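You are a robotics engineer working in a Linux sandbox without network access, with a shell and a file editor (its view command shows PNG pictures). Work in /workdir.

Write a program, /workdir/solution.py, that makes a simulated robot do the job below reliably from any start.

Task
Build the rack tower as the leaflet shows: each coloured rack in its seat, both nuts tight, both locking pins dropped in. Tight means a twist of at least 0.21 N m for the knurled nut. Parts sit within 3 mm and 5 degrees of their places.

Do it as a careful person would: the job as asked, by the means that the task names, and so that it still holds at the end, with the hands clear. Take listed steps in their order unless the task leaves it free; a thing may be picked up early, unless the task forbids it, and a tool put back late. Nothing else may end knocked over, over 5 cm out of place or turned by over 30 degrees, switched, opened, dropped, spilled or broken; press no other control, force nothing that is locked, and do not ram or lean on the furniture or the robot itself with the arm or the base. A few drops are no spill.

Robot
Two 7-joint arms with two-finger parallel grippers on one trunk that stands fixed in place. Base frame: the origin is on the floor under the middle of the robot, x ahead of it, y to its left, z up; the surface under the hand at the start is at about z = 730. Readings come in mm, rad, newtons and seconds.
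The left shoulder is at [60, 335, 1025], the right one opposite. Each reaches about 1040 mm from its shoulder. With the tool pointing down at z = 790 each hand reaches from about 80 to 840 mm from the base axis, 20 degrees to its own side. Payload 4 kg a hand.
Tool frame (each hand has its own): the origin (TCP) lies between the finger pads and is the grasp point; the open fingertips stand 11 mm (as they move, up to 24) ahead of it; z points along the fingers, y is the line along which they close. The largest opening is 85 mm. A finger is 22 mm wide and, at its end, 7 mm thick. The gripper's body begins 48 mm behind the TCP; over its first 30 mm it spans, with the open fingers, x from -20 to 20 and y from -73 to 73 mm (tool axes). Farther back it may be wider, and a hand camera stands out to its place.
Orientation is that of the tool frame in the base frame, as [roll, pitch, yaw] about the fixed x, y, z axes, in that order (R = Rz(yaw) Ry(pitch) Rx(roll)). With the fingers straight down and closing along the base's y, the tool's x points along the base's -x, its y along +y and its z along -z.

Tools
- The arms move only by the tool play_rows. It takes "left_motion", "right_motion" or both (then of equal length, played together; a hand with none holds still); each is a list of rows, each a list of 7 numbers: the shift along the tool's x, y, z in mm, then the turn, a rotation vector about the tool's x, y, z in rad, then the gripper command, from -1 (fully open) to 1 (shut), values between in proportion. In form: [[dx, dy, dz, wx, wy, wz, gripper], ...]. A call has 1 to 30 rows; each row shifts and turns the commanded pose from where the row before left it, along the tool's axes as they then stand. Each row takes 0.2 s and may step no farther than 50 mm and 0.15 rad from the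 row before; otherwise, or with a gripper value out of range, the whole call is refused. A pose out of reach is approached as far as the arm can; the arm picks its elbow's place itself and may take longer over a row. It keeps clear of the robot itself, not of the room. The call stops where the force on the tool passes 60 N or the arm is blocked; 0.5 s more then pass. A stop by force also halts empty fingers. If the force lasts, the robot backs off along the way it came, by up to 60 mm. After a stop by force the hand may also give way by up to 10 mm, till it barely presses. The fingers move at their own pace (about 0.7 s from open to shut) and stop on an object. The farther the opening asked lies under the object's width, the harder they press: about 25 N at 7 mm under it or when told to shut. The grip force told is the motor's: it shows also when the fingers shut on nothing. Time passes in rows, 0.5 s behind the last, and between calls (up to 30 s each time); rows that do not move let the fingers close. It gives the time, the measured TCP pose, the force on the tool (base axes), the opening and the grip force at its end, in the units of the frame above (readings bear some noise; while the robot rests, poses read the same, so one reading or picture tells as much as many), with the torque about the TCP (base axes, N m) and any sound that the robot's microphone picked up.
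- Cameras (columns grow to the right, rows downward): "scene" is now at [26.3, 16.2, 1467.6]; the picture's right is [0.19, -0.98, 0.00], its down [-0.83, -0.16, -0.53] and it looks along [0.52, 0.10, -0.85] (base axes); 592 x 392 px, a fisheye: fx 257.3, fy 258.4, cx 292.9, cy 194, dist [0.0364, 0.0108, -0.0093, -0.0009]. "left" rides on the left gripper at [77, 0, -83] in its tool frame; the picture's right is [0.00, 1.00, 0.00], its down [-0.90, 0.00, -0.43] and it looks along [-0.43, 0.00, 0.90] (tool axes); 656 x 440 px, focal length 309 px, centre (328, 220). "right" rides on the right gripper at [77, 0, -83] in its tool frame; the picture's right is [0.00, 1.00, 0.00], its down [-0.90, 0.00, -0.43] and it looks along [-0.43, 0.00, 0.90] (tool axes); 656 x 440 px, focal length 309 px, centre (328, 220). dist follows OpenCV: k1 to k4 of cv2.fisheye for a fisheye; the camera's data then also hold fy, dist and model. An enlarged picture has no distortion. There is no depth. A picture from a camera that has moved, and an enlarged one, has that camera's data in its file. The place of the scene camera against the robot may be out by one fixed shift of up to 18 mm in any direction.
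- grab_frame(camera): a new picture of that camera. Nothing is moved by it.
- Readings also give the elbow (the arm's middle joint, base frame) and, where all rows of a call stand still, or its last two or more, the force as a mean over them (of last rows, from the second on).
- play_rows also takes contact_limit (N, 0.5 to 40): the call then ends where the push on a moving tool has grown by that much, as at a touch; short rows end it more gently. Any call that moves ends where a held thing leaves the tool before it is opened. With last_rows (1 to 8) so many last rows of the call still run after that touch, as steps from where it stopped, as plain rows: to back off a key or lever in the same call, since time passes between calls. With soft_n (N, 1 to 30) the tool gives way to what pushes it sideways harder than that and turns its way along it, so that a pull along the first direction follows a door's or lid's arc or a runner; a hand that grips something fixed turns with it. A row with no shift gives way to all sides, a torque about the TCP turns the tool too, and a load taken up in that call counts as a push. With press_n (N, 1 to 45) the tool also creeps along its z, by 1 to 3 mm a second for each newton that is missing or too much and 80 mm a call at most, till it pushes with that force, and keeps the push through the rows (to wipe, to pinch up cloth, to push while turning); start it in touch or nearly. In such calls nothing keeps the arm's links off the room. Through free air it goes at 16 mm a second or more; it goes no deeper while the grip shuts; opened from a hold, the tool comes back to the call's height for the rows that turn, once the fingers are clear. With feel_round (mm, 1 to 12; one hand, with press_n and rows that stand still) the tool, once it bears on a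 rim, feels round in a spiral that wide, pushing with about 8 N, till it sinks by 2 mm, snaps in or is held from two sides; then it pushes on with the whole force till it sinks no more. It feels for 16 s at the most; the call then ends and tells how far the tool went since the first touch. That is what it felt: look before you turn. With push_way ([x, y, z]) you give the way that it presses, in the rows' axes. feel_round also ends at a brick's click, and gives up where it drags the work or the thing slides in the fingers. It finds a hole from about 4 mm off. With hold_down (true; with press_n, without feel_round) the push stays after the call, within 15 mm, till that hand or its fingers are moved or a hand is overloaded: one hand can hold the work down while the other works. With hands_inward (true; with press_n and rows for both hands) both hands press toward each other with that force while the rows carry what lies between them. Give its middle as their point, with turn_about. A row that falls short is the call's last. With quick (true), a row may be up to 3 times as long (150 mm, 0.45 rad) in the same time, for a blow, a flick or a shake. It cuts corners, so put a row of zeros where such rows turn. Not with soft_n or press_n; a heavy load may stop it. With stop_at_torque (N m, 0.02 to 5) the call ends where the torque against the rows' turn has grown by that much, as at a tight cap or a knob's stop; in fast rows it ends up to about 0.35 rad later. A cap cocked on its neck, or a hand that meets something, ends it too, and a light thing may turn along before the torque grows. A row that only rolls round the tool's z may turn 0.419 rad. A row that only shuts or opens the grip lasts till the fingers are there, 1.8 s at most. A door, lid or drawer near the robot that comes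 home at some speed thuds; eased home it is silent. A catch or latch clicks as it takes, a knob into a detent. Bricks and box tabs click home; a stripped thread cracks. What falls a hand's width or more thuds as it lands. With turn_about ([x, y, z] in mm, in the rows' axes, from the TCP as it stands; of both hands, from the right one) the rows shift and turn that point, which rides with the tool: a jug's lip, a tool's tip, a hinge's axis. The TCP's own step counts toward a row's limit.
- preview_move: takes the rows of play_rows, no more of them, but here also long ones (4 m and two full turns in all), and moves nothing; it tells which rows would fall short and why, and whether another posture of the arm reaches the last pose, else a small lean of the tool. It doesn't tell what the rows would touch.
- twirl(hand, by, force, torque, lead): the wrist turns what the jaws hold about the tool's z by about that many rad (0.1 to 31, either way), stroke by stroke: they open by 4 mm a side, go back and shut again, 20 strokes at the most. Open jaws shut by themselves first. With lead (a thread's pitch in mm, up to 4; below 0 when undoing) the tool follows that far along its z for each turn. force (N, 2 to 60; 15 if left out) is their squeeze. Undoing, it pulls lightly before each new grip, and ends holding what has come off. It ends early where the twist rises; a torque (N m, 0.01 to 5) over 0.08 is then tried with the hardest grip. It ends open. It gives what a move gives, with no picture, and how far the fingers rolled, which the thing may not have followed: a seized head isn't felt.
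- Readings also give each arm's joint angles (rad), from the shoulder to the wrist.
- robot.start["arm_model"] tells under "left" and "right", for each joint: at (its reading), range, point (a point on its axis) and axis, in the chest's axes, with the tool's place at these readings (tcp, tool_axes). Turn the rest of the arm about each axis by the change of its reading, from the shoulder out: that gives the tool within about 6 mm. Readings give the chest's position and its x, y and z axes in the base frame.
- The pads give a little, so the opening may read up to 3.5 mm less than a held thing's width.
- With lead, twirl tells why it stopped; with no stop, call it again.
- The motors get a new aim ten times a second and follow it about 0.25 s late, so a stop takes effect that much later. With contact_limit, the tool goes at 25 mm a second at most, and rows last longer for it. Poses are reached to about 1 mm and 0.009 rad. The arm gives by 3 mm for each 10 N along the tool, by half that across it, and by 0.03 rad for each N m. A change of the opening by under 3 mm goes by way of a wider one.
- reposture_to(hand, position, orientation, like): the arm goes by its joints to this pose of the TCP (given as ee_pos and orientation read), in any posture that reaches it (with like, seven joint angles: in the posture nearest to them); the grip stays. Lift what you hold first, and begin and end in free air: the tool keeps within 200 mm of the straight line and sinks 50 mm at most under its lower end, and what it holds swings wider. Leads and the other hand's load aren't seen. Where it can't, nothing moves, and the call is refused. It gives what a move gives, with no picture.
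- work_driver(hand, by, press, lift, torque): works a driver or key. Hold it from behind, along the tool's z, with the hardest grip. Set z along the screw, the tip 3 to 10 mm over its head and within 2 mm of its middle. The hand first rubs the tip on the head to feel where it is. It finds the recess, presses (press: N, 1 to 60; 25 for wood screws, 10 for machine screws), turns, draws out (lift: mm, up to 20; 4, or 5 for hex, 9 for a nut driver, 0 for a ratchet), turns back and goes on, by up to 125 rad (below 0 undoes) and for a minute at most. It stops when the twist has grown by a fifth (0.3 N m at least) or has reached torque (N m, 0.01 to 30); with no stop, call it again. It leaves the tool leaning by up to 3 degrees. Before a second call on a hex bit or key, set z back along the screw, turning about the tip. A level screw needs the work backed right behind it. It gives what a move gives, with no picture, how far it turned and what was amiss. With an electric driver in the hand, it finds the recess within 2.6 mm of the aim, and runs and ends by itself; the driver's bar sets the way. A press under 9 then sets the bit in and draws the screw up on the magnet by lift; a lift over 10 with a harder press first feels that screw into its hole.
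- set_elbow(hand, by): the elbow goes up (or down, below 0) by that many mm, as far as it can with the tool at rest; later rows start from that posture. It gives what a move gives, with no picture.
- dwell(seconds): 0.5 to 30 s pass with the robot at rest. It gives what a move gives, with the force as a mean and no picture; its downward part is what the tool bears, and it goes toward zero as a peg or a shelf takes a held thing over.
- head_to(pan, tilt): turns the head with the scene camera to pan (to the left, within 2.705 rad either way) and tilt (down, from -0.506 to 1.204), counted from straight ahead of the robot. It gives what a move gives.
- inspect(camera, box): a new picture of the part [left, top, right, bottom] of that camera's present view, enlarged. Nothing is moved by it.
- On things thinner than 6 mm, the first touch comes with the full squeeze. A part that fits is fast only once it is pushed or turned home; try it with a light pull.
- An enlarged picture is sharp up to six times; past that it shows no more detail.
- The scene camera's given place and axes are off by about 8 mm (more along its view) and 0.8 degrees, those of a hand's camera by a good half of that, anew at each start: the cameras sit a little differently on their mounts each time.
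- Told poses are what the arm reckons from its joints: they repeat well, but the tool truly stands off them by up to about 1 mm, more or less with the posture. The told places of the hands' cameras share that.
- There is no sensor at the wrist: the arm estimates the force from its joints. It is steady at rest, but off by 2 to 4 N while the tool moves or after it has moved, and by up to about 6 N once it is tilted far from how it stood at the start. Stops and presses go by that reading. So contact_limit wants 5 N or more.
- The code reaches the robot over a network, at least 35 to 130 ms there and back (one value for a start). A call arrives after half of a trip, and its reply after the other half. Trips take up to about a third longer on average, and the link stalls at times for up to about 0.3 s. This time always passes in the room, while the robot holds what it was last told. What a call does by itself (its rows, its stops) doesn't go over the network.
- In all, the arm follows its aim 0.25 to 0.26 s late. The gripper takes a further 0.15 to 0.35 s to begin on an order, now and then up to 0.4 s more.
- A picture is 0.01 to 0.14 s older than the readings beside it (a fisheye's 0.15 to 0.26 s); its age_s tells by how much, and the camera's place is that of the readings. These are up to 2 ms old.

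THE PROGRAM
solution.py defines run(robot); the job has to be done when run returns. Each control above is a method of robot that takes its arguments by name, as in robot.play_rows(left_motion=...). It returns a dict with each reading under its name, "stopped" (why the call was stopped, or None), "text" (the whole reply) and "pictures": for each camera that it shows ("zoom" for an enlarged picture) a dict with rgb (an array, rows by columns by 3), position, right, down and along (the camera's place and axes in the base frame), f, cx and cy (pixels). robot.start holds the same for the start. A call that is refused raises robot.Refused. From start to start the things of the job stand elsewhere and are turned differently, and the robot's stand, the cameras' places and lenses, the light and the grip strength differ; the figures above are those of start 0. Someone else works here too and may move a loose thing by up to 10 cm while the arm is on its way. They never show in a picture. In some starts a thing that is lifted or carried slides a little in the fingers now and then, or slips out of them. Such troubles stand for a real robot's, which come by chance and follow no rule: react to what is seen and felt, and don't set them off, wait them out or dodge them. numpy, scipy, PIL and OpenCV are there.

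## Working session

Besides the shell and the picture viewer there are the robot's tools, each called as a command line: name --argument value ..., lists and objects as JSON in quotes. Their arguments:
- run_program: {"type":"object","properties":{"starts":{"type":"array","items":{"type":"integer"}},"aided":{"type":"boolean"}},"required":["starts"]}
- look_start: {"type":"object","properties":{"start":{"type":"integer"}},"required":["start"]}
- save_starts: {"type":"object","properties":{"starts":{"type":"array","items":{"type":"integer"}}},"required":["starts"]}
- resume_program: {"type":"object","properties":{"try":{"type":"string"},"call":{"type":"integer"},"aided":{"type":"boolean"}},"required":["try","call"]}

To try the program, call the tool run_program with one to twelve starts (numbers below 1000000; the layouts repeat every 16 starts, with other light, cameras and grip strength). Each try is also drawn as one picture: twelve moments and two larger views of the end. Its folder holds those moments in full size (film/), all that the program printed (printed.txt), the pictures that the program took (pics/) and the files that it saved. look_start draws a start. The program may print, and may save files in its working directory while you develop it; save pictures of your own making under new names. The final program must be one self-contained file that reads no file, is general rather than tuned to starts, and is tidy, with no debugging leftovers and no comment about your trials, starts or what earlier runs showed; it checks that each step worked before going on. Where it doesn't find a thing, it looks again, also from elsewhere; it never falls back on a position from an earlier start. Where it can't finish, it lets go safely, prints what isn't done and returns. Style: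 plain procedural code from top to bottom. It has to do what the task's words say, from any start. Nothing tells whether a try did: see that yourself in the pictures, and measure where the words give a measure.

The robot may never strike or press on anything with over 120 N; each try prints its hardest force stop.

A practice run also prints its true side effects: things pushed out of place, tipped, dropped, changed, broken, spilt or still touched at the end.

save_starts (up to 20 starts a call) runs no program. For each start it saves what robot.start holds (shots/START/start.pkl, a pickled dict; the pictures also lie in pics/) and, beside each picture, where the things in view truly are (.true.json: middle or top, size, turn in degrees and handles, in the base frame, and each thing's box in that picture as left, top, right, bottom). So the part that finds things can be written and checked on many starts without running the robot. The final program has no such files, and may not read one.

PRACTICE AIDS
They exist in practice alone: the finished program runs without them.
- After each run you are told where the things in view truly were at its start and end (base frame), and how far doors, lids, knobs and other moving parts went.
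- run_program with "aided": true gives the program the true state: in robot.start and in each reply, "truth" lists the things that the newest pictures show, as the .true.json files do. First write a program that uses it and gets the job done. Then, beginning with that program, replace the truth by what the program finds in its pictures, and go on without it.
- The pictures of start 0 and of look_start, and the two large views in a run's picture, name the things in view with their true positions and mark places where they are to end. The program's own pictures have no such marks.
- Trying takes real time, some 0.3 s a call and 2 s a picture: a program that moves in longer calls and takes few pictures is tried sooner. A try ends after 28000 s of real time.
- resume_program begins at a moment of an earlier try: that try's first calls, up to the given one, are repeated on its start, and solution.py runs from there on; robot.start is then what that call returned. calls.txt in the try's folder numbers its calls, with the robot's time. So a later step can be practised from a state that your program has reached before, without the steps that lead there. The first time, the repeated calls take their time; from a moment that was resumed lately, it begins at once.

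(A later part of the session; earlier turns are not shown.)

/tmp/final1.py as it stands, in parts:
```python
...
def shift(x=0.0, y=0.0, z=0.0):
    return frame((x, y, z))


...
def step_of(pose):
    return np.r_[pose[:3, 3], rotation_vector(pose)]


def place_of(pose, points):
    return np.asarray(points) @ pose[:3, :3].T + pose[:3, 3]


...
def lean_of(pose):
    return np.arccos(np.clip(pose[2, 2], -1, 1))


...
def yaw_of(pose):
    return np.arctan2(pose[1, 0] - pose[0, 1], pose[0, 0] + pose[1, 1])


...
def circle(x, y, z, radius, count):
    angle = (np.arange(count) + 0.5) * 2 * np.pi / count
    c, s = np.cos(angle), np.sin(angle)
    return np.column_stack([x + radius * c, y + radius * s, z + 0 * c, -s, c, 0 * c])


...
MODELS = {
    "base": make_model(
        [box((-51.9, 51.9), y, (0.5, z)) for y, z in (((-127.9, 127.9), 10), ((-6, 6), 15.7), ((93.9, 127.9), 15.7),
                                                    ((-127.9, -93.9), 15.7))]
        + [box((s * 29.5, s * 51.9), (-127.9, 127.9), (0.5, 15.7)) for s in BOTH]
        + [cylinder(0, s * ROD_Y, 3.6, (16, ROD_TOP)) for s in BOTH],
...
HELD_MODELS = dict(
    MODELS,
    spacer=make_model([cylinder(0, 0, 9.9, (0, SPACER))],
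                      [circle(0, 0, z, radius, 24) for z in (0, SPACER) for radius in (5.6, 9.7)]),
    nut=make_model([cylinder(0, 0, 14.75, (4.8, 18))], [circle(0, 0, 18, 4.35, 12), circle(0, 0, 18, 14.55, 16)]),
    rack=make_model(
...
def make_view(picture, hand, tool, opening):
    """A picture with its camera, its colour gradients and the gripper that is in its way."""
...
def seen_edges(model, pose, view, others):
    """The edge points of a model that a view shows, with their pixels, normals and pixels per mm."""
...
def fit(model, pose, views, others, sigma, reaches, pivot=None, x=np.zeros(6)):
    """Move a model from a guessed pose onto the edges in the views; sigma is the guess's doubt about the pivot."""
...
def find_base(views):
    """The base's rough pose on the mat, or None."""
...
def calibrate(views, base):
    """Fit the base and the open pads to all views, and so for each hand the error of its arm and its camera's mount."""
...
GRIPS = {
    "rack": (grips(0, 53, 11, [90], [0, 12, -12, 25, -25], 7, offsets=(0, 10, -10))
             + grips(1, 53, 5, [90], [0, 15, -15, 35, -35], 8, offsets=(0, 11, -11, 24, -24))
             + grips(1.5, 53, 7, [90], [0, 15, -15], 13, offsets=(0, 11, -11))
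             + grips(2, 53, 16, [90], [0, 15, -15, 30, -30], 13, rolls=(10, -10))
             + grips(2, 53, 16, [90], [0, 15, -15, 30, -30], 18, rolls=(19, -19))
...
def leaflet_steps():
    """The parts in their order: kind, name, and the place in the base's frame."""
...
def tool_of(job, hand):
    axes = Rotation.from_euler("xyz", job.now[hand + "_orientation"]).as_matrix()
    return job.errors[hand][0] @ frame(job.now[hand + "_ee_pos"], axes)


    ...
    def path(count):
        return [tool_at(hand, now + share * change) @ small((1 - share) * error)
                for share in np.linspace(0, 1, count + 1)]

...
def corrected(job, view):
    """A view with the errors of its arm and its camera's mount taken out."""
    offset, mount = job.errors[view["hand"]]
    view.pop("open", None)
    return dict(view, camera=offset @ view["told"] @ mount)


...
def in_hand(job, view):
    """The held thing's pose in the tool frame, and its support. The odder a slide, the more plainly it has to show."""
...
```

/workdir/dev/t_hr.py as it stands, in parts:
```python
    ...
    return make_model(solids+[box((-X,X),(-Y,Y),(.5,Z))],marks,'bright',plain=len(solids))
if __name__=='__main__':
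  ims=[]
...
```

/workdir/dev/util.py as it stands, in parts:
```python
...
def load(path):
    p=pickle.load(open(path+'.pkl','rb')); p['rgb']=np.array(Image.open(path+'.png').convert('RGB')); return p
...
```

```bash
cd /workdir; ls runs/024_start203/pics | tail -170 | grep png | tr '\n' ' '; cat runs/024_start203/pics/$(ls runs/024_start203/pics | grep json | tail -40 | head -1); sed -n '/^def look(/,$p' src/g_move.py; sed -n '/^def make_view/,/^def pixels/p' src/c_vision.py; grep -n "pin" src/b_shapes.py src/f_plan.py; cat rv.py | head -60
```

```text
574_left.png 578_left.png 584_right.png 588_right.png 592_right.png 596_right.png 600_right.png 604_right.png 612_right.png 625_right.png 629_right.png 634_right.png 638_right.png 642_right.png 646_right.png 653_right.png 656_right.png 662_right.png 665_right.png 671_right.png 674_right.png 680_right.png 683_right.png 686_right.png 692_right.png 696_right.png 702_right.png 705_right.png 719_right.png 723_right.png 727_right.png 731_right.png 735_right.png 739_right.png 743_right.png 747_right.png 752_right.png 759_right.png 762_right.png 768_right.png 771_right.png 777_right.png 780_right.png 786_right.png 789_right.png 795_right.png 798_right.png 804_right.png 807_right.png 810_right.png 825_right.png 829_right.png 833_right.png 837_right.png 841_right.png 845_right.png 849_right.png 853_right.png 857_right.png 866_right.png 870_right.png 874_right.png 878_right.png 882_right.png 889_right.png 901_left.png 910_left.png 913_left.png 920_left.png 923_left.png 931_left.png 935_left.png 939_left.png 941_left.png 945_left.png 949_left.png 955_right.png 962_right.png 970_right.png 977_right.png 981_right.png 987_right.png 990_right.png 996_right.png 999_right.png {"position": [589.6, 106.4, 1218.3], "right": [0.9671, -0.2545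, 0.0009], "down": [-0.2544, -0.967, -0.0137], "along": [0.0044, 0.0129, -0.9999], "f": 308.6, "cx": 328.0, "cy": 220.0, "age_s": 0.127}def look(job, hand):
    """A view from a hand's camera, taken at rest."""
    job.now = job.robot.dwell(seconds=0.5)
    picture = job.robot.grab_frame(camera=hand)["pictures"][hand]
    return corrected(job, make_view(picture, hand, tool_of(job, hand), width_of(job, hand)))


def corrected(job, view):
    """A view with the errors of its arm and its camera's mount taken out."""
    offset, mount = job.errors[view["hand"]]
    view.pop("open", None)
    return dict(view, camera=offset @ view["told"] @ mount)


def look_at(job, hand, target, wishes):
    """Views of a point, as near as the arm can get to each wish: swing (None: along x), lean and distance."""
    views, maps = [], relief(scene(job))
    straight = np.arctan2(*(target - shoulder(hand))[1::-1])
    job.opening[hand] = 85
    for swing, lean, distance in wishes:
        options = list(product((1, 0.6, 0.3), (0, 10, -10, 20, -20, 35), (0, 60, 120)))
        tools = []
        for share, more, farther in options:
            tool = pointing((0, 0, 0), 0 if swing is None else straight + share * rad(swing), rad(lean + more))
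            tools.append(frame(target - place_of(tool @ CAMERA, (0, 0, distance + farther))) @ tool)
        costs = tool_costs(hand, np.array(tools), (85,), 0, maps[2:] + maps[3:])
        costs += [2 - 2 * share + abs(more) / 10 + farther / 40 for share, more, farther in options]
        if np.isfinite(costs.min()) and travel(job, hand, tools[costs.argmin()]):
            views.append(look(job, hand))
    return views


def make_view(picture, hand, tool, opening):
    """A picture with its camera, its colour gradients and the gripper that is in its way."""
    rgb = picture["rgb"].astype(np.float32)
    tone = cv2.GaussianBlur(np.sqrt(rgb + 4), (0, 0), 0.8)
    axes = np.column_stack([picture["right"], picture["down"], picture["along"]])
    told = frame(picture["position"], Rotation.from_matrix(axes).as_matrix())
    return {"rgb": rgb, "tone": tone, "told": told, "camera": told, "hand": hand, "tool": tool,
            "f": picture["f"], "centre": np.array([picture["cx"], picture["cy"]]) - 0.5,
            "gx": cv2.Sobel(tone, cv2.CV_32F, 1, 0, scale=1 / 8),
            "gy": cv2.Sobel(tone, cv2.CV_32F, 0, 1, scale=1 / 8),
            "gripper": (gripper_solids(opening, 1.5)[:FINGER_SOLIDS], tool)}


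def pixels(view, points):
src/b_shapes.py:145:    "pin": make_model([cylinder(0, 0, 7.9, (162, 176)), cylinder(0, 0, 2.5, (0, 162))], paint="red"),
src/b_shapes.py:166:ROUND, PLATES = ("spacer", "nut", "pin"), ("top plate", "shelf")
src/b_shapes.py:168:# The mat with its pegs, plate rests and pin holder, in the frame of the base as it first stands on it.
src/f_plan.py:149:    "pin": (grips(0, 15, 10, [0], [0, 12, 24], 162) + grips(1, 15, 8, [0], [55, 68], 161.5, inset=4.4)
src/f_plan.py:155:SYMMETRIES = {"rack": SPINS[::12], "shelf": SPINS[:1], "top plate": SPINS[:1], "nut": SPINS, "pin": SPINS,
src/f_plan.py:156:              "spacer": SPINS + [shift(z=SPACER) @ turn("x", np.pi) @ spin for spin in SPINS]}
src/f_plan.py:242:LEVELS = (("blue", "red"), ("yellow", "green"), ("white", "pink"))
src/f_plan.py:255:    return steps + [("pin", "pin", (PIN_X, side * SEAT_Y, z - 160)) for side in BOTH]
src/f_plan.py:260:    rise = {"rack": 38, "pin": 175, "nut": ROD_TOP + 8 - place[2]}.get(kind, ROD_TOP + 15 - place[2])cat: rv.py: No such file or directory
```

```bash
cd /workdir; python3 - <<'E'
import cv2, numpy as np
d='runs/024_start203/pics/'
names=['646_right','653_right','656_right','662_right','665_right','671_right','674_right','680_right','683_right','686_right','692_right','696_right','702_right','705_right','910_left','913_left','920_left','923_left']
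ims=[]
for n in names:
    im=cv2.imread(d+n+'.png')[130:400,228:428]
    im=cv2.resize(im,None,fx=1.5,fy=1.5,interpolation=cv2.INTER_CUBIC)
    cv2.putText(im,n,(4,16),0,0.55,(0,255,255),1)
    ims.append(im)
rows=[np.hstack(ims[i:i+6]) for i in range(0,18,6)]
cv2.imwrite('/tmp/p203.png',np.vstack(rows))
E
```

```text
(no output)
```

View /tmp/p203.png

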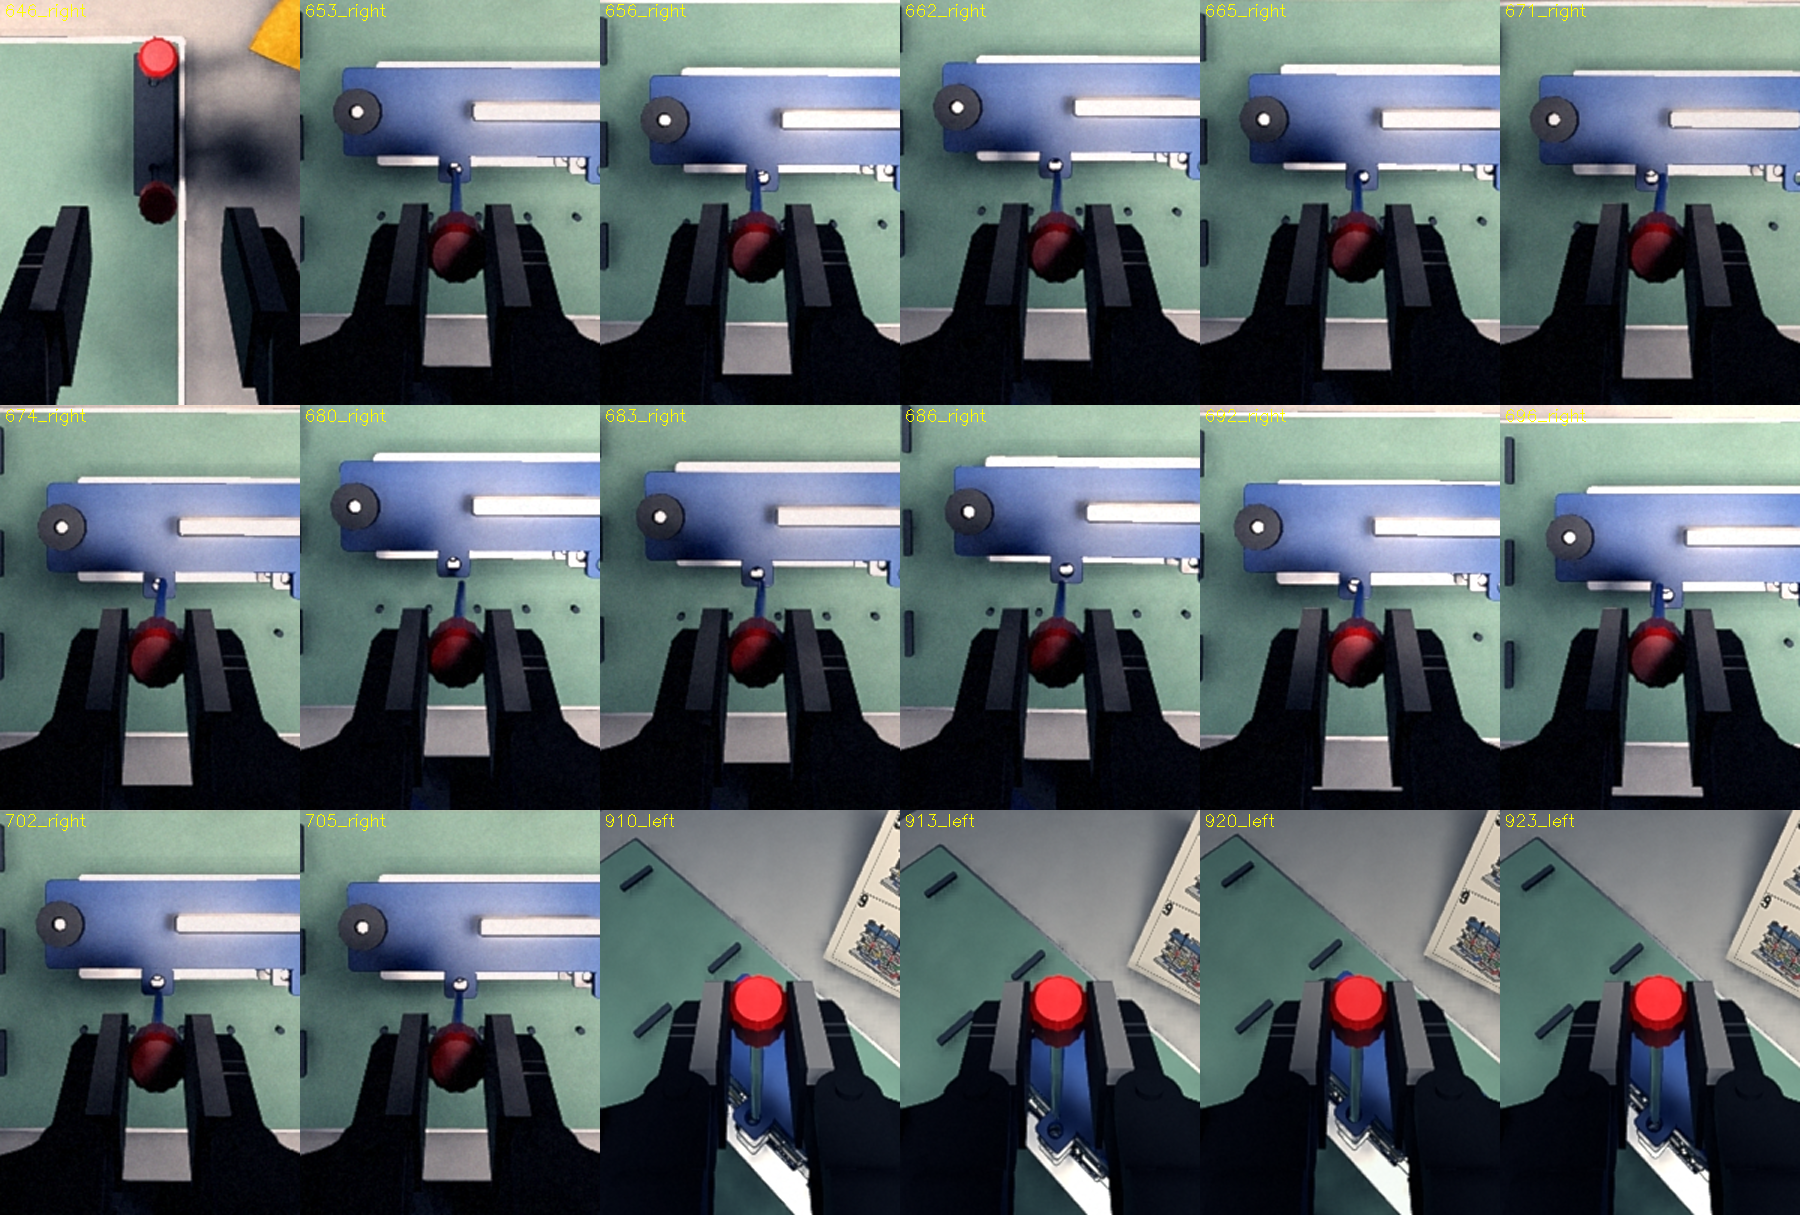

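```bash
cd /workdir; sed -n '1,/^def holding/p' src/h_job.py | sed -n '/^def sweep/,$p'; sed -n '/^def calibrate/,/^def tone_at/p' src/e_find.py; grep -n "HELD_MODELS" -A6 src/b_shapes.py; grep -n "^CAMERA" -B1 -A3 src/*.py; sed -n '/^def grips/,/^def tipped/p' src/f_plan.py; sed -n 135,156p src/f_plan.py
```

```text
def sweep(job, hand, wish=(None, 24, 410)):
    """Views of one hand's half of the table."""
    spots = ((350, 130), (560, 130), (770, 130), (770, 420), (560, 420), (350, 420))
    return [view for x, y in spots for view in look_at(job, hand, np.array([x, 50 + SIDE[hand] * y, TABLE_Z]), [wish])]


def look_around(job, hand, place, fallen=False):
    """Take stock anew near a place."""
    target = np.r_[place[:2], TABLE_Z + 20]
    views = look_at(job, hand, target, [(0, 25, 330), (60, 5, 330), (-60, 5, 330), (0, 45, 330)])
    take_stock(job, views, around(frame(target), 190), fallen)


def look_everywhere(job):
    """Take stock anew of the whole table, from other sides each time, then also of what may lie on other things."""
    job.searches += 1
    swing, lean = ((0, 35), (60, 10), (-60, 10))[job.searches % 3]
    views = [view for hand in HANDS for view in sweep(job, hand, (swing * SIDE[hand], lean, 380))]
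    take_stock(job, views)
    for area in (around(job.base, 190), AREA):
        if missing(job):
            take_stock(job, views, area, fallen=True)


def nearest_hand(place):
    return min(HANDS, key=lambda hand: norm(place - shoulder(hand)))


def first_survey(job):
    """Find the base, measure the cameras against it and take stock. Gives whether that worked."""
    views, base = [], None
    for count, hand in enumerate(HANDS * 2):
        views += sweep(job, hand, (None, 24 + 12 * (count > 1), 410))
        base = find_base(views) if base is None else base
        if base is not None:
            views += look_at(job, hand, place_of(base, (0, 0, 50)), [
                (90 * SIDE[hand], 10, 330), (0, 50, 330), (0, 0, 350), (-90 * SIDE[hand], 10, 330)])
            measured = calibrate(views, base) if count else None
            if measured:
                job.base, job.errors = measured
                job.board = job.base.copy()
                job.fixed = [(BOARD, job.board), (MODELS["base"]["solids"], job.base)]
                take_stock(job, [corrected(job, view) for view in views])
                return True
    return False


def clear_doubts(job):
    """Look again at the things that showed poorly, and for those that didn't show."""
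    for thing in loose(job):
        if thing["support"] < (0.65 if MODELS[thing["kind"]]["paint"] == "dark" else 0.5):
            forget(job, thing)
            look_around(job, nearest_hand(middle_of(thing)), middle_of(thing))
    for _ in range(2):
        if missing(job):
            look_everywhere(job)


def measure_base(job, views):
    """The base's pose on the mat as the views show it, and its support."""
    model, sigma, reaches = MODELS["base"], (3, 3, 0.05, 1e-4, 1e-4, 0.02), (4, 3, 2, 1.5, 1)
    built = [(MODELS[thing["kind"]]["solids"], thing["pose"]) for thing in job.things if thing["state"] == "built"]

    def measured(start):
        others = [(BOARD, job.board)] + [(solids, start @ inv(job.base) @ pose) for solids, pose in built]
        return best_fit(model, [start], views, others, sigma, reaches)

    best = measured(job.base)
    if best[1] < 0.55:
        starts = [job.base @ shift(x, y) @ turn("z", angle)
                  for x, y, angle in product((-5, 0, 5), (-5, 0, 5), (-0.05, 0, 0.05))]
        starts += [frame((*pose[:2, 3], job.base[2, 3]), pose[:3, :3])
                   for _, pose in candidates("base", views, around(job.base, 250), 6, {})]
        best = max([best] + [measured(start) for start in starts], key=lambda entry: entry[1])
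        best = measured(best[0])
    return best


def follow_base(job, hand, goal):
    """Measure the base anew. If it has slid on the mat, the tower and the goal go with it."""
    views = look_at(job, hand, place_of(job.base, (0, 0, 50)), [(0, 30, 330), (70, 10, 330), (-70, 10, 330)])
    pose, share = measure_base(job, views)
    if share > 0.33 and max(apart(pose @ shift(y=y), job.base @ shift(y=y))[0] for y in (-ROD_Y, ROD_Y)) > 1:
        built = [thing for thing in job.things if thing["state"] == "built"]
        for each in [goal] + built + [thing["goal"] for thing in built]:
            each["pose"] = pose @ inv(job.base) @ each["pose"]
        job.base[:] = pose
    job.jolted = False


def find_fallen(job, hand, thing, place):
    """Look for a thing that is not where it should be: near a place with either hand, then all over."""
    forget(job, thing)
    for each in (hand, OTHER[hand]):
        if thing["kind"] in missing(job):
            look_around(job, each, place, fallen=True)
    if thing["kind"] in missing(job):
        look_everywhere(job)


# ------------------------------------------------------------------ taking

def holding(job):
def calibrate(views, base):
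    """Fit the base and the open pads to all views, and so for each hand the error of its arm and its camera's mount."""
    model = MODELS["base"]
    singles = [(view, *base_in(view, base)) for view in showing(views, base[:3, 3], 20)]
    views = [view for view, share, _ in singles if share > 0.5]
    if min(sum(view["hand"] == hand for view in views) for hand in HANDS) < 3:
        return None
    matches = [match_edges(model, pose, dict(view, camera=view["told"]), [], 1.5)
               for view, share, pose in singles if share > 0.5]
    sigma = np.r_[15, 15, 0.02, 1e-4, 1e-4, 0.05, [0.8, 0.8, 0.5, 5, 5, 8, 0.01, 0.01, 0.01] * 2,
                  [0.4, 0.4, 0.4, 0.001, 0.001, 0.001] * len(views)]

    def errors(x):
        return {hand: (shift(*own[:3]), small(own[3:])) for hand, own in zip(HANDS, x[6:24].reshape(2, 9))}

    def relation(x):
        """The base in each camera's frame, then the tool."""
        of = errors(x)
        mounted = [view["told"] @ of[view["hand"]][1] for view in views]
        return ([inv(of[view["hand"]][0] @ camera @ small(own)) @ base @ small(x[:6])
                 for view, camera, own in zip(views, mounted, x[24:].reshape(-1, 6))]
                + [inv(camera) @ view["tool"] for view, camera in zip(views, mounted)])

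    x = np.zeros(len(sigma))
    for noise in (20, 5, 1.5, 0.9, 0.6, 0.4, 0.3):
        if noise < 1:
            poses, models = relation(x), [model] * len(views) + [OPEN_PADS] * len(views)
            local = [dict(view, camera=UPRIGHT, gripper=(OPEN_PADS["solids"], tool))
                     for view, tool in zip(views, poses[len(views):])]
            matches = [match_edges(each, pose, view, [], 3 * noise)
                       for each, pose, view in zip(models, poses, local * 2)]
        x = solve(matches, relation, x, sigma, noise)
    return base @ small(x[:6]), errors(x)


def tone_at(points, views, others):
154:HELD_MODELS = dict(
155-    MODELS,
156-    spacer=make_model([cylinder(0, 0, 9.9, (0, SPACER))],
157-                      [circle(0, 0, z, radius, 24) for z in (0, SPACER) for radius in (5.6, 9.7)]),
158-    nut=make_model([cylinder(0, 0, 14.75, (4.8, 18))], [circle(0, 0, 18, 4.35, 12), circle(0, 0, 18, 14.55, 16)]),
159-    rack=make_model(
160-        [box((-26, 26), (-40.9, 40.9), (0, 23)), box((-21, 21), (-27, 27), (23, 43.5))]
src/g_move.py-2-
src/g_move.py:3:CAMERA = shift(77, 0, -83) @ turn("y", rad(-25.5))
src/g_move.py-4-ALOFT = 1100
src/g_move.py-5-
src/g_move.py-6-
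def grips(cost, width, gap, bearings, leans, low, inset=10.0, offsets=(0,), rolls=(0,), axes=UPRIGHT):
    """Tool poses in a part's frame, with the fingertips down to the height low and inset past what they hold.

    A grip that costs ROUGH or more serves only to bring the part to a better place.
    """
    tip, found = finger_tip(width), []
    for bearing, lean, offset, roll in product(rad(bearings), rad(leans), offsets, rad(rolls)):
        across = np.sign(lean) * (11 - inset)
        height = low + inset * np.cos(lean) + (11 + abs(across)) * abs(np.sin(lean))
        pose = (axes @ turn("z", bearing) @ pointing((offset, 0, height), 0, lean) @ turn("x", roll)
                @ shift(-across, 0, inset - tip))
        found.append({"cost": cost + abs(offset) / 50 + 3 * abs(roll), "pose": pose, "width": width,
                      "opening": min(width + 2 * gap, 85)})
    return found


def tipped(height, axis, degrees):
               + grips(1.2, 20, 5, [0], [0, 25, 55, 68], 16, inset=7)
               + grips(1.5, 20, 5, [0], [55, 68], 10, inset=5.4)
               + grips(2, 20, 8, [0], [-25, -42, -55, -68], 10, inset=5.4)
               + grips(3, 20, 4, [0, 5, 10], [25, 50], 16, inset=4)
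               + grips(2.5, 20, 5, [0], [0], -4, inset=4, offsets=(0, 14), axes=tipped(21, "y", 90))
               + grips(2, SPACER, 9, [0], [0, 20, -20, 35, -35], -7.5, inset=5, axes=tipped(21, "x", 90))
               + grips(2.5, SPACER, 5, [0], [0], -2, offsets=(9, -9), axes=tipped(21, "x", 90))),
    "nut": (grips(0, 30, 10, [0], [0], 5) + grips(1, 30, 5, [0], [0], 8)
            + grips(2, 30, 8, [0], [20, -20, 35, -35, 50, -50], 3, inset=7)
            + grips(2.5, 30, 5, [0], [0, 20, -20], 9, inset=5)
            + grips(2.5, 30, 5, [0], [15, -15], 9, inset=5, rolls=(12, -12))
            + grips(2.5, 30, 5, [0], [0], -5, inset=5, offsets=(0, 7, -7), axes=tipped(11.5, "y", 90))
            + grips(2.5, 30, 8, [0], [45, -45, 35, -35], -5, axes=tipped(11.5, "y", 180))
            + grips(3, 30, 5, [0], [0, 15, -15], -2, inset=5, rolls=(0, 12, -12), axes=tipped(11.5, "y", 180))),
    "pin": (grips(0, 15, 10, [0], [0, 12, 24], 162) + grips(1, 15, 8, [0], [55, 68], 161.5, inset=4.4)
            + grips(2, 15, 8, [0, 180], [0, 20, 35], -5.5, inset=4, axes=tipped(169, "y", 90))
            + grips(2.2, 5, 7, [0], [0, 20, -20], -4, inset=4, offsets=(0, 45, -45), axes=tipped(95, "y", 90))
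            + grips(3, 5, 5, [0], [0, 15, -15], -2.2, inset=2, offsets=(0, 45, -45, 80), axes=tipped(95, "y", 90)))}

SPINS = [turn("z", angle) for angle in rad(np.arange(0, 360, 15))]
SYMMETRIES = {"rack": SPINS[::12], "shelf": SPINS[:1], "top plate": SPINS[:1], "nut": SPINS, "pin": SPINS,
              "spacer": SPINS + [shift(z=SPACER) @ turn("x", np.pi) @ spin for spin in SPINS]}
```

```bash
cd /workdir; sed -n '/^def outline/,$p' src/c_vision.py; ls runs/024_start203/pics | head -40 | grep png | tr '\n' ' '; ls shots | tr '\n' ' '; ls dev
```

```text
def outline(model, eye):
    """Points and directions of a model's edges, with the contours of its cylinders seen from the eye."""
    edges = [model["edges"]]
    for x, y, z, radius, _, half, _ in model["cylinders"]:
        to_eye = eye - (x, y, z)
        bearing = np.arctan2(to_eye[1], to_eye[0])
        spread = np.arccos(min(1.0, radius / (np.hypot(*to_eye[:2]) + 1e-9)))
        for angle in (bearing - spread, bearing + spread)[:2 * (spread > 0.1)]:
            foot = np.array([x + radius * np.cos(angle), y + radius * np.sin(angle), z])
            edges.append(line(foot - (0, 0, half - 1), foot + (0, 0, half - 1), 2 + half / 40))
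        for end in (-1, 1):
            rim = circle(x, y, z + end * (half - 0.2), radius - 0.2, 32)
            faces_eye = ((rim[:, :2] - (x, y)) @ to_eye[:2]) > (radius - 0.2) ** 2
            edges.append(rim[faces_eye != (end * to_eye[2] > half)])
    return np.vstack(edges)


def seen_edges(model, pose, view, others):
    """The edge points of a model that a view shows, with their pixels, normals and pixels per mm."""
    eye = view["camera"][:3, 3]
    edges = outline(model, place_of(inv(pose), eye))
    to_camera = inv(view["camera"]) @ pose
    points = place_of(to_camera, edges[:, :3])
    uv = pixels(view, points)
    way = pixels(view, points + 0.2 * edges[:, 3:] @ to_camera[:3, :3].T) - uv
    scale = view["f"] / np.maximum(points[:, 2], 1)
    keep = in_picture(view, uv) & (points[:, 2] > 20) & (norm(way, axis=1) > 0.02 * scale)
    if keep.any():
        table = solids_at([(model["solids"], pose), view["gripper"]] + others)
        keep[keep] = ~hidden(place_of(pose, edges[keep, :3]), eye, table)
    normal = way[keep, ::-1] * (1, -1) / norm(way[keep], axis=1, keepdims=True)
    if model["paint"] == "dark":
        outward = uv[keep] - pixels(view, place_of(to_camera, model["middle"]))
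        normal *= np.sign((normal * outward).sum(1, keepdims=True))
    return edges[keep, :3], uv[keep], normal, scale[keep]


def edge_profiles(view, uv, normal, offsets, dark):
    """The strength of edges that run across each normal, at the offsets along it."""
    spots = uv[:, None] + normal[:, None] * offsets[..., None]
    gx, gy = sample(view["gx"], spots), sample(view["gy"], spots)
    nx, ny = normal[:, None, :1], normal[:, None, 1:]
    across, along = gx * nx + gy * ny, gy * nx - gx * ny
    strength = across.sum(2) / np.sqrt(3) if dark else norm(across, axis=2)
    return np.maximum(strength - 0.7 * norm(along, axis=2), 0)


def match_edges(model, pose, view, others, reach):
    """For each visible edge point, the likeliest edge in the picture within reach (mm)."""
    points, uv, normal, scale = seen_edges(model, pose, view, others)
    if len(points) < 6:
        return None
    span = max(reach * np.median(scale), 1.5)
    step = max(0.5, span / 16)
    offsets = np.arange(-np.ceil(span / step) - 1, np.ceil(span / step) + 2) * step
    strength = edge_profiles(view, uv, normal, offsets, model["paint"] == "dark")
    before, at, after = strength[:, :-2], strength[:, 1:-1], strength[:, 2:]
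    merit = np.sqrt(at) * (at >= before) * (at > after) * np.exp(-(offsets[1:-1] / span) ** 2)
    best = np.arange(len(points)), merit.argmax(1)
    bend = np.minimum(before[best] - 2 * at[best] + after[best], -1e-6)
    offset = offsets[1:-1][best[1]] + step * np.clip((before[best] - after[best]) / bend / 2, -1, 1)
    offset += 0.4 * (model["paint"] == "dark")
    weight = np.clip((at[best] - 0.08) / 0.4, 0, 1) * (merit[best] > 0)
    return {"view": view, "points": points, "normal": normal, "scale": scale, "weight": weight,
            "target": uv + normal * offset[:, None], "offset": offset}


def solve(matches, relation, x, sigma, noise):
    """Robust least squares for x, where relation(x) gives each match's model in its camera's frame."""
    def errors(x):
        return np.concatenate([
            ((pixels(m["view"], place_of(pose, m["points"])) - m["target"]) * m["normal"]).sum(1) / m["scale"]
            for m, pose in zip(matches, relation(x))])

    weight = np.concatenate([m["weight"] * min(1, 60 / len(m["weight"])) for m in matches])
    noise = np.maximum(noise, np.concatenate([0.3 / m["scale"] for m in matches]))
    error = errors(x)
    probe = np.minimum(sigma, 1) * 1e-3
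    slope = np.column_stack([(errors(x + step) - error) / step.sum() for step in np.diag(probe)])
    change = np.zeros(len(x))
    for _ in range(5):
        pull = slope.T * (weight / noise ** 2 / (1 + ((error + slope @ change) / noise / 2) ** 2) ** 2)
        change = np.linalg.solve(pull @ slope + np.diag(sigma ** -2.0), -pull @ error - x / sigma ** 2)
    return x + change


def support(model, pose, views, others):
    """The share of a model's visible edge points that lie on an edge, and how many points that is."""
    hits = count = 0
    for view in views:
        match = match_edges(model, pose, view, others, 1.2)
        if match:
            hits += (match["weight"] * (np.abs(match["offset"]) < np.maximum(1, 0.7 * match["scale"]))).sum()
            count += len(match["weight"])
    return hits / (count + 10), count


def fit(model, pose, views, others, sigma, reaches, pivot=None, x=np.zeros(6)):
    """Move a model from a guessed pose onto the edges in the views; sigma is the guess's doubt about the pivot."""
    if pivot is None:
        pivot = frame(place_of(pose, model["middle"]))
    sigma = np.array(sigma, float)

    def moved(x):
        return pivot @ small(x) @ inv(pivot) @ pose

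    for reach in reaches:
        matches = [m for m in (match_edges(model, moved(x), v, others, reach) for v in views) if m]
        if not matches:
            break
        to_cameras = [inv(m["view"]["camera"]) for m in matches]
        x = solve(matches, lambda x: np.array(to_cameras) @ moved(x), x, sigma, reach / 4)
    return moved(x)


000_left.png 000_right.png 000_scene.png 008_left.png 012_left.png 017_left.png 021_left.png 026_left.png 030_left.png 036_left.png 041_left.png 045_left.png 050_left.png 057_right.png 062_right.png 066_right.png 071_right.png 075_right.png 080_right.png 085_right.png 0 1 10 11 12 13 14 15 2 3 4 5 6 7 8 9 E_006_start0.pkl
E_006_start9.pkl
all.py
an.sh
cal
collect.py
data.py
debug.py
fix1.py
geo1.py
geo2.py
geo3.py
hv.py
inj1.py
inj2.py
inj3.py
inj4.py
leaf1.py
lg.sh
lib0.py
lib1.py
lib2.py
lint.py
mk.py
mkstate.py
mont.py
par.sh
rv.py
sub.py
t1.py
t2.py
t_14.py
t_base.py
t_cal.py
t_cal2.py
t_cal3.py
t_cal4.py
t_cand.py
t_cmp.py
t_col.py
t_cross.py
t_dim.py
t_dim2.py
t_dim3.py
t_f2.py
t_fail.py
t_find.py
t_fing.py
t_g.py
t_h.py
t_ho.py
t_hr.py
t_hr2.py
t_ih.py
t_ih2.py
t_ih3.py
t_ih4.py
t_ih5.py
t_leaf.py
t_lp.py
t_lp2.py
t_m2.py
t_mb.py
t_miss.py
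t_ov.py
t_p2.py
t_ph.py
t_ph2.py
t_pin.py
t_plan.py
t_show.py
t_sl.py
t_slide.py
t_sp.py
t_touch.py
t_tp.py
t_ts.py
t_v.py
t_why.py
t_why2.py
t_z.py
tools.py
util.py
```

save_starts --starts '[203]'

```text
shots/203: start.pkl, pics/000_scene.true.json, pics/000_right.true.json, pics/000_left.true.json
```

```bash
cd /workdir; cat > dev/t_203.py <<'E'
import sys, json, pickle, glob, os, importlib.util
import numpy as np, cv2
from types import SimpleNamespace
from scipy.spatial.transform import Rotation
spec=importlib.util.spec_from_file_location('S',os.environ.get('SOL','/tmp/final1.py')); S=importlib.util.module_from_spec(spec); spec.loader.exec_module(S)
inv=np.linalg.inv
d='runs/024_start203/pics/'
st=pickle.load(open('shots/203/start.pkl','rb'))
job0=SimpleNamespace(now=st)
mount={}
for h in S.HANDS:
    t=S.tool_of(job0,h); v=S.make_view(st['pictures'][h],h,t,85); mount[h]=inv(t)@v['told']
def view(n,opening):
    p=json.load(open(d+n+'.json')); p['rgb']=cv2.imread(d+n+'.png')[...,::-1]
    h=n.split('_')[1]
    v=S.make_view(p,h,np.eye(4),opening); return S.make_view(p,h,v['told']@inv(mount[h]),opening)
if not os.path.exists('/tmp/cal203.pkl'):
    names=sorted(os.path.basename(f)[:-4] for f in glob.glob(d+'*.png') if not os.path.basename(f).startswith('000'))
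    names=sorted(names,key=lambda n:int(n.split('_')[0]))[:20]
    vs=[view(n,85) for n in names]
    base=S.find_base(vs[:6]); base=S.find_base(vs) if base is None else base
    pickle.dump(S.calibrate(vs,base),open('/tmp/cal203.pkl','wb'))
base,errors=pickle.load(open('/tmp/cal203.pkl','rb'))
np.set_printoptions(precision=2,suppress=True,linewidth=150)
if __name__=='__main__':
    print(base[:3,3],np.degrees(S.yaw_of(base)))
    for h in errors: print(h,errors[h][0][:3,3],S.step_of(errors[h][1])*[1,1,1,1000,1000,1000])
    job=SimpleNamespace(errors=errors)
    steps=S.leaflet_steps()
    top=[s for s in steps if s[0]=='top plate'][0]; topp=base@S.shift(*top[2])
    pins=[s for s in steps if s[0]=='pin']
    ims=[]
    for n in ['653_right','656_right','662_right','665_right','671_right','674_right','680_right','683_right','686_right','692_right','696_right','702_right','705_right','759_right','762_right','768_right','771_right','777_right']:
        v=S.corrected(job,view(n,14))
        tool=v['tool']; lean=np.degrees(S.lean_of(tool))
        g=min(S.GRIPS['pin'][:3],key=lambda g:abs(np.degrees(np.arccos(-g['pose'][2,2]))-np.degrees(np.arccos(-tool[2,2]))))
        job.held={'thing':{'kind':'pin'},'gripped':inv(g['pose'])}
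        pose,share=S.in_hand(job,v)
        pl=S.fit(S.MODELS['top plate'],topp,[v],[(S.MODELS['pin']['solids'],tool@pose)],(1,1,0.05,1e-4,1e-4,3e-3),(3,2,1.5,1))
        hole=S.place_of(pl,np.array(pins[0][2])*[1,1,0])
        tip=(tool@pose)[:3,3]
        print(n,'lean %.1f'%np.degrees(np.arccos(-tool[2,2])),'tip in tool',pose[:3,3],'nominal',inv(g['pose'])[:3,3],'share %.2f'%share,'plate',(pl-topp)[:2,3],'tip-hole',tip-hole)
        im=v['rgb'][...,::-1].astype(np.uint8)
        im=(255*(im/255.)**0.6).astype(np.uint8)
        k=5; x0,y0=298,222
        im=cv2.resize(im[y0:y0+100,x0:x0+70],None,fx=k,fy=k,interpolation=cv2.INTER_CUBIC)
        uv=S.seen_edges(S.HELD_MODELS['pin'],tool@pose,v,[])[1]
        for u in uv[::2]: cv2.circle(im,tuple(np.round((u+0.5-(x0,y0))*k).astype(int)),1,(0,255,255),-1)
        cv2.putText(im,n,(4,16),0,0.55,(0,255,0),1); ims.append(im)
    cv2.imwrite('/tmp/p203b.png',np.vstack([np.hstack(ims[i:i+6]) for i in range(0,18,6)]))
E
time python3 dev/t_203.py
```

```text
Traceback (most recent call last):
  File "/workdir/dev/t_203.py", line 12, in <module>
    t=S.tool_of(job0,h); v=S.make_view(st['pictures'][h],h,t,85); mount[h]=inv(t)@v['told']
  File "/tmp/final1.py", line 1273, in tool_of
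    return job.errors[hand][0] @ frame(job.now[hand + "_ee_pos"], axes)
           ^^^^^^^^^^
AttributeError: 'types.SimpleNamespace' object has no attribute 'errors'

real	0m0.735s
user	0m0.698s
sys	0m0.110s
```

View /tmp/p203b.png

```text
The path /tmp/p203b.png does not exist. Please provide a valid path.
```

```bash
cd /workdir; sed -i 's/job0=SimpleNamespace(now=st)/job0=SimpleNamespace(now=st,errors=dict.fromkeys(S.HANDS,(S.UPRIGHT,S.UPRIGHT)))/' dev/t_203.py; time python3 dev/t_203.py
```

```text
[620.58  30.86 738.  ] 0.07294852119570638
left [0.11 0.59 0.58] [-2.28  5.47  1.64 -1.73  1.1   1.69]
right [-0.09 -0.59  0.01] [-1.42 -4.2   3.49 -9.58 -6.44 -2.87]
653_right lean 24.0 tip in tool [-71.09   1.22 174.66] nominal [-70.59  -0.   174.95] share 0.76 plate [0.38 0.07] tip-hole [ 0.09 -0.69 25.15]
656_right lean 24.5 tip in tool [-71.13   0.51 174.69] nominal [-70.59  -0.   174.95] share 0.64 plate [0.35 0.07] tip-hole [ 5.46  5.04 23.25]
662_right lean 23.2 tip in tool [-73.95   1.95 177.54] nominal [-70.59  -0.   174.95] share 0.83 plate [0.53 0.24] tip-hole [-4.11 -1.11 20.81]
665_right lean 23.6 tip in tool [-73.9    2.67 177.52] nominal [-70.59  -0.   174.95] share 0.62 plate [ 0.38 -0.15] tip-hole [ 3.25  2.83 18.8 ]
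671_right lean 25.4 tip in tool [-70.87  -0.21 174.65] nominal [-70.59  -0.   174.95] share 0.45 plate [-0.06  0.01] tip-hole [ 5.68 -1.01 24.61]
674_right lean 25.4 tip in tool [-70.83   0.12 174.64] nominal [-70.59  -0.   174.95] share 0.32 plate [0.35 0.15] tip-hole [ 6.89  3.82 23.44]
680_right lean 22.0 tip in tool [-71.02  -0.2  174.63] nominal [-70.59  -0.   174.95] share 0.33 plate [0.37 0.12] tip-hole [-6.38  0.25 23.74]
683_right lean 22.5 tip in tool [-70.92  -0.84 174.66] nominal [-70.59  -0.   174.95] share 0.22 plate [ 0.11 -0.15] tip-hole [ 0.51  3.73 26.49]
686_right lean 22.0 tip in tool [-71.07   0.08 174.63] nominal [-70.59  -0.   174.95] share 0.36 plate [ 0.28 -0.16] tip-hole [-2.64  8.14 23.38]
692_right lean 26.3 tip in tool [-71.01   0.27 174.64] nominal [-70.59  -0.   174.95] share 0.39 plate [0.07 0.2 ] tip-hole [ 7.2   0.29 24.42]
696_right lean 26.3 tip in tool [-75.92   3.68 180.  ] nominal [-70.59  -0.   174.95] share 0.66 plate [ 0.11 -0.02] tip-hole [11.17  4.97 17.24]
702_right lean 24.5 tip in tool [-70.78   1.59 174.67] nominal [-70.59  -0.   174.95] share 0.42 plate [0.22 0.25] tip-hole [ 2.    0.84 24.1 ]
705_right lean 24.0 tip in tool [-70.71   2.55 174.71] nominal [-70.59  -0.   174.95] share 0.50 plate [ 0.35 -0.11] tip-hole [ 3.57  2.06 23.15]
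759_right lean 24.5 tip in tool [-71.35  -0.66 174.49] nominal [-70.59  -0.   174.95] share 0.62 plate [-0.04  0.13] tip-hole [ 3.3   3.08 21.45]
762_right lean 24.4 tip in tool [-71.37  -0.8  174.5 ] nominal [-70.59  -0.   174.95] share 0.55 plate [-0.04 -0.09] tip-hole [ 3.16  5.37 23.85]
768_right lean 23.5 tip in tool [-74.04  -1.81 177.36] nominal [-70.59  -0.   174.95] share 0.63 plate [0.02 0.23] tip-hole [-1.83 -2.39 19.76]
771_right lean 23.8 tip in tool [-71.22   2.36 174.45] nominal [-70.59  -0.   174.95] share 0.40 plate [0.22 0.26] tip-hole [ 7.59  2.41 24.16]
777_right lean 25.6 tip in tool [-71.18  -1.12 174.48] nominal [-70.59  -0.   174.95] share 0.33 plate [0.18 0.19] tip-hole [-0.58  6.48 24.04]
real	0m9.187s
user	0m10.322s
sys	0m0.386s
```

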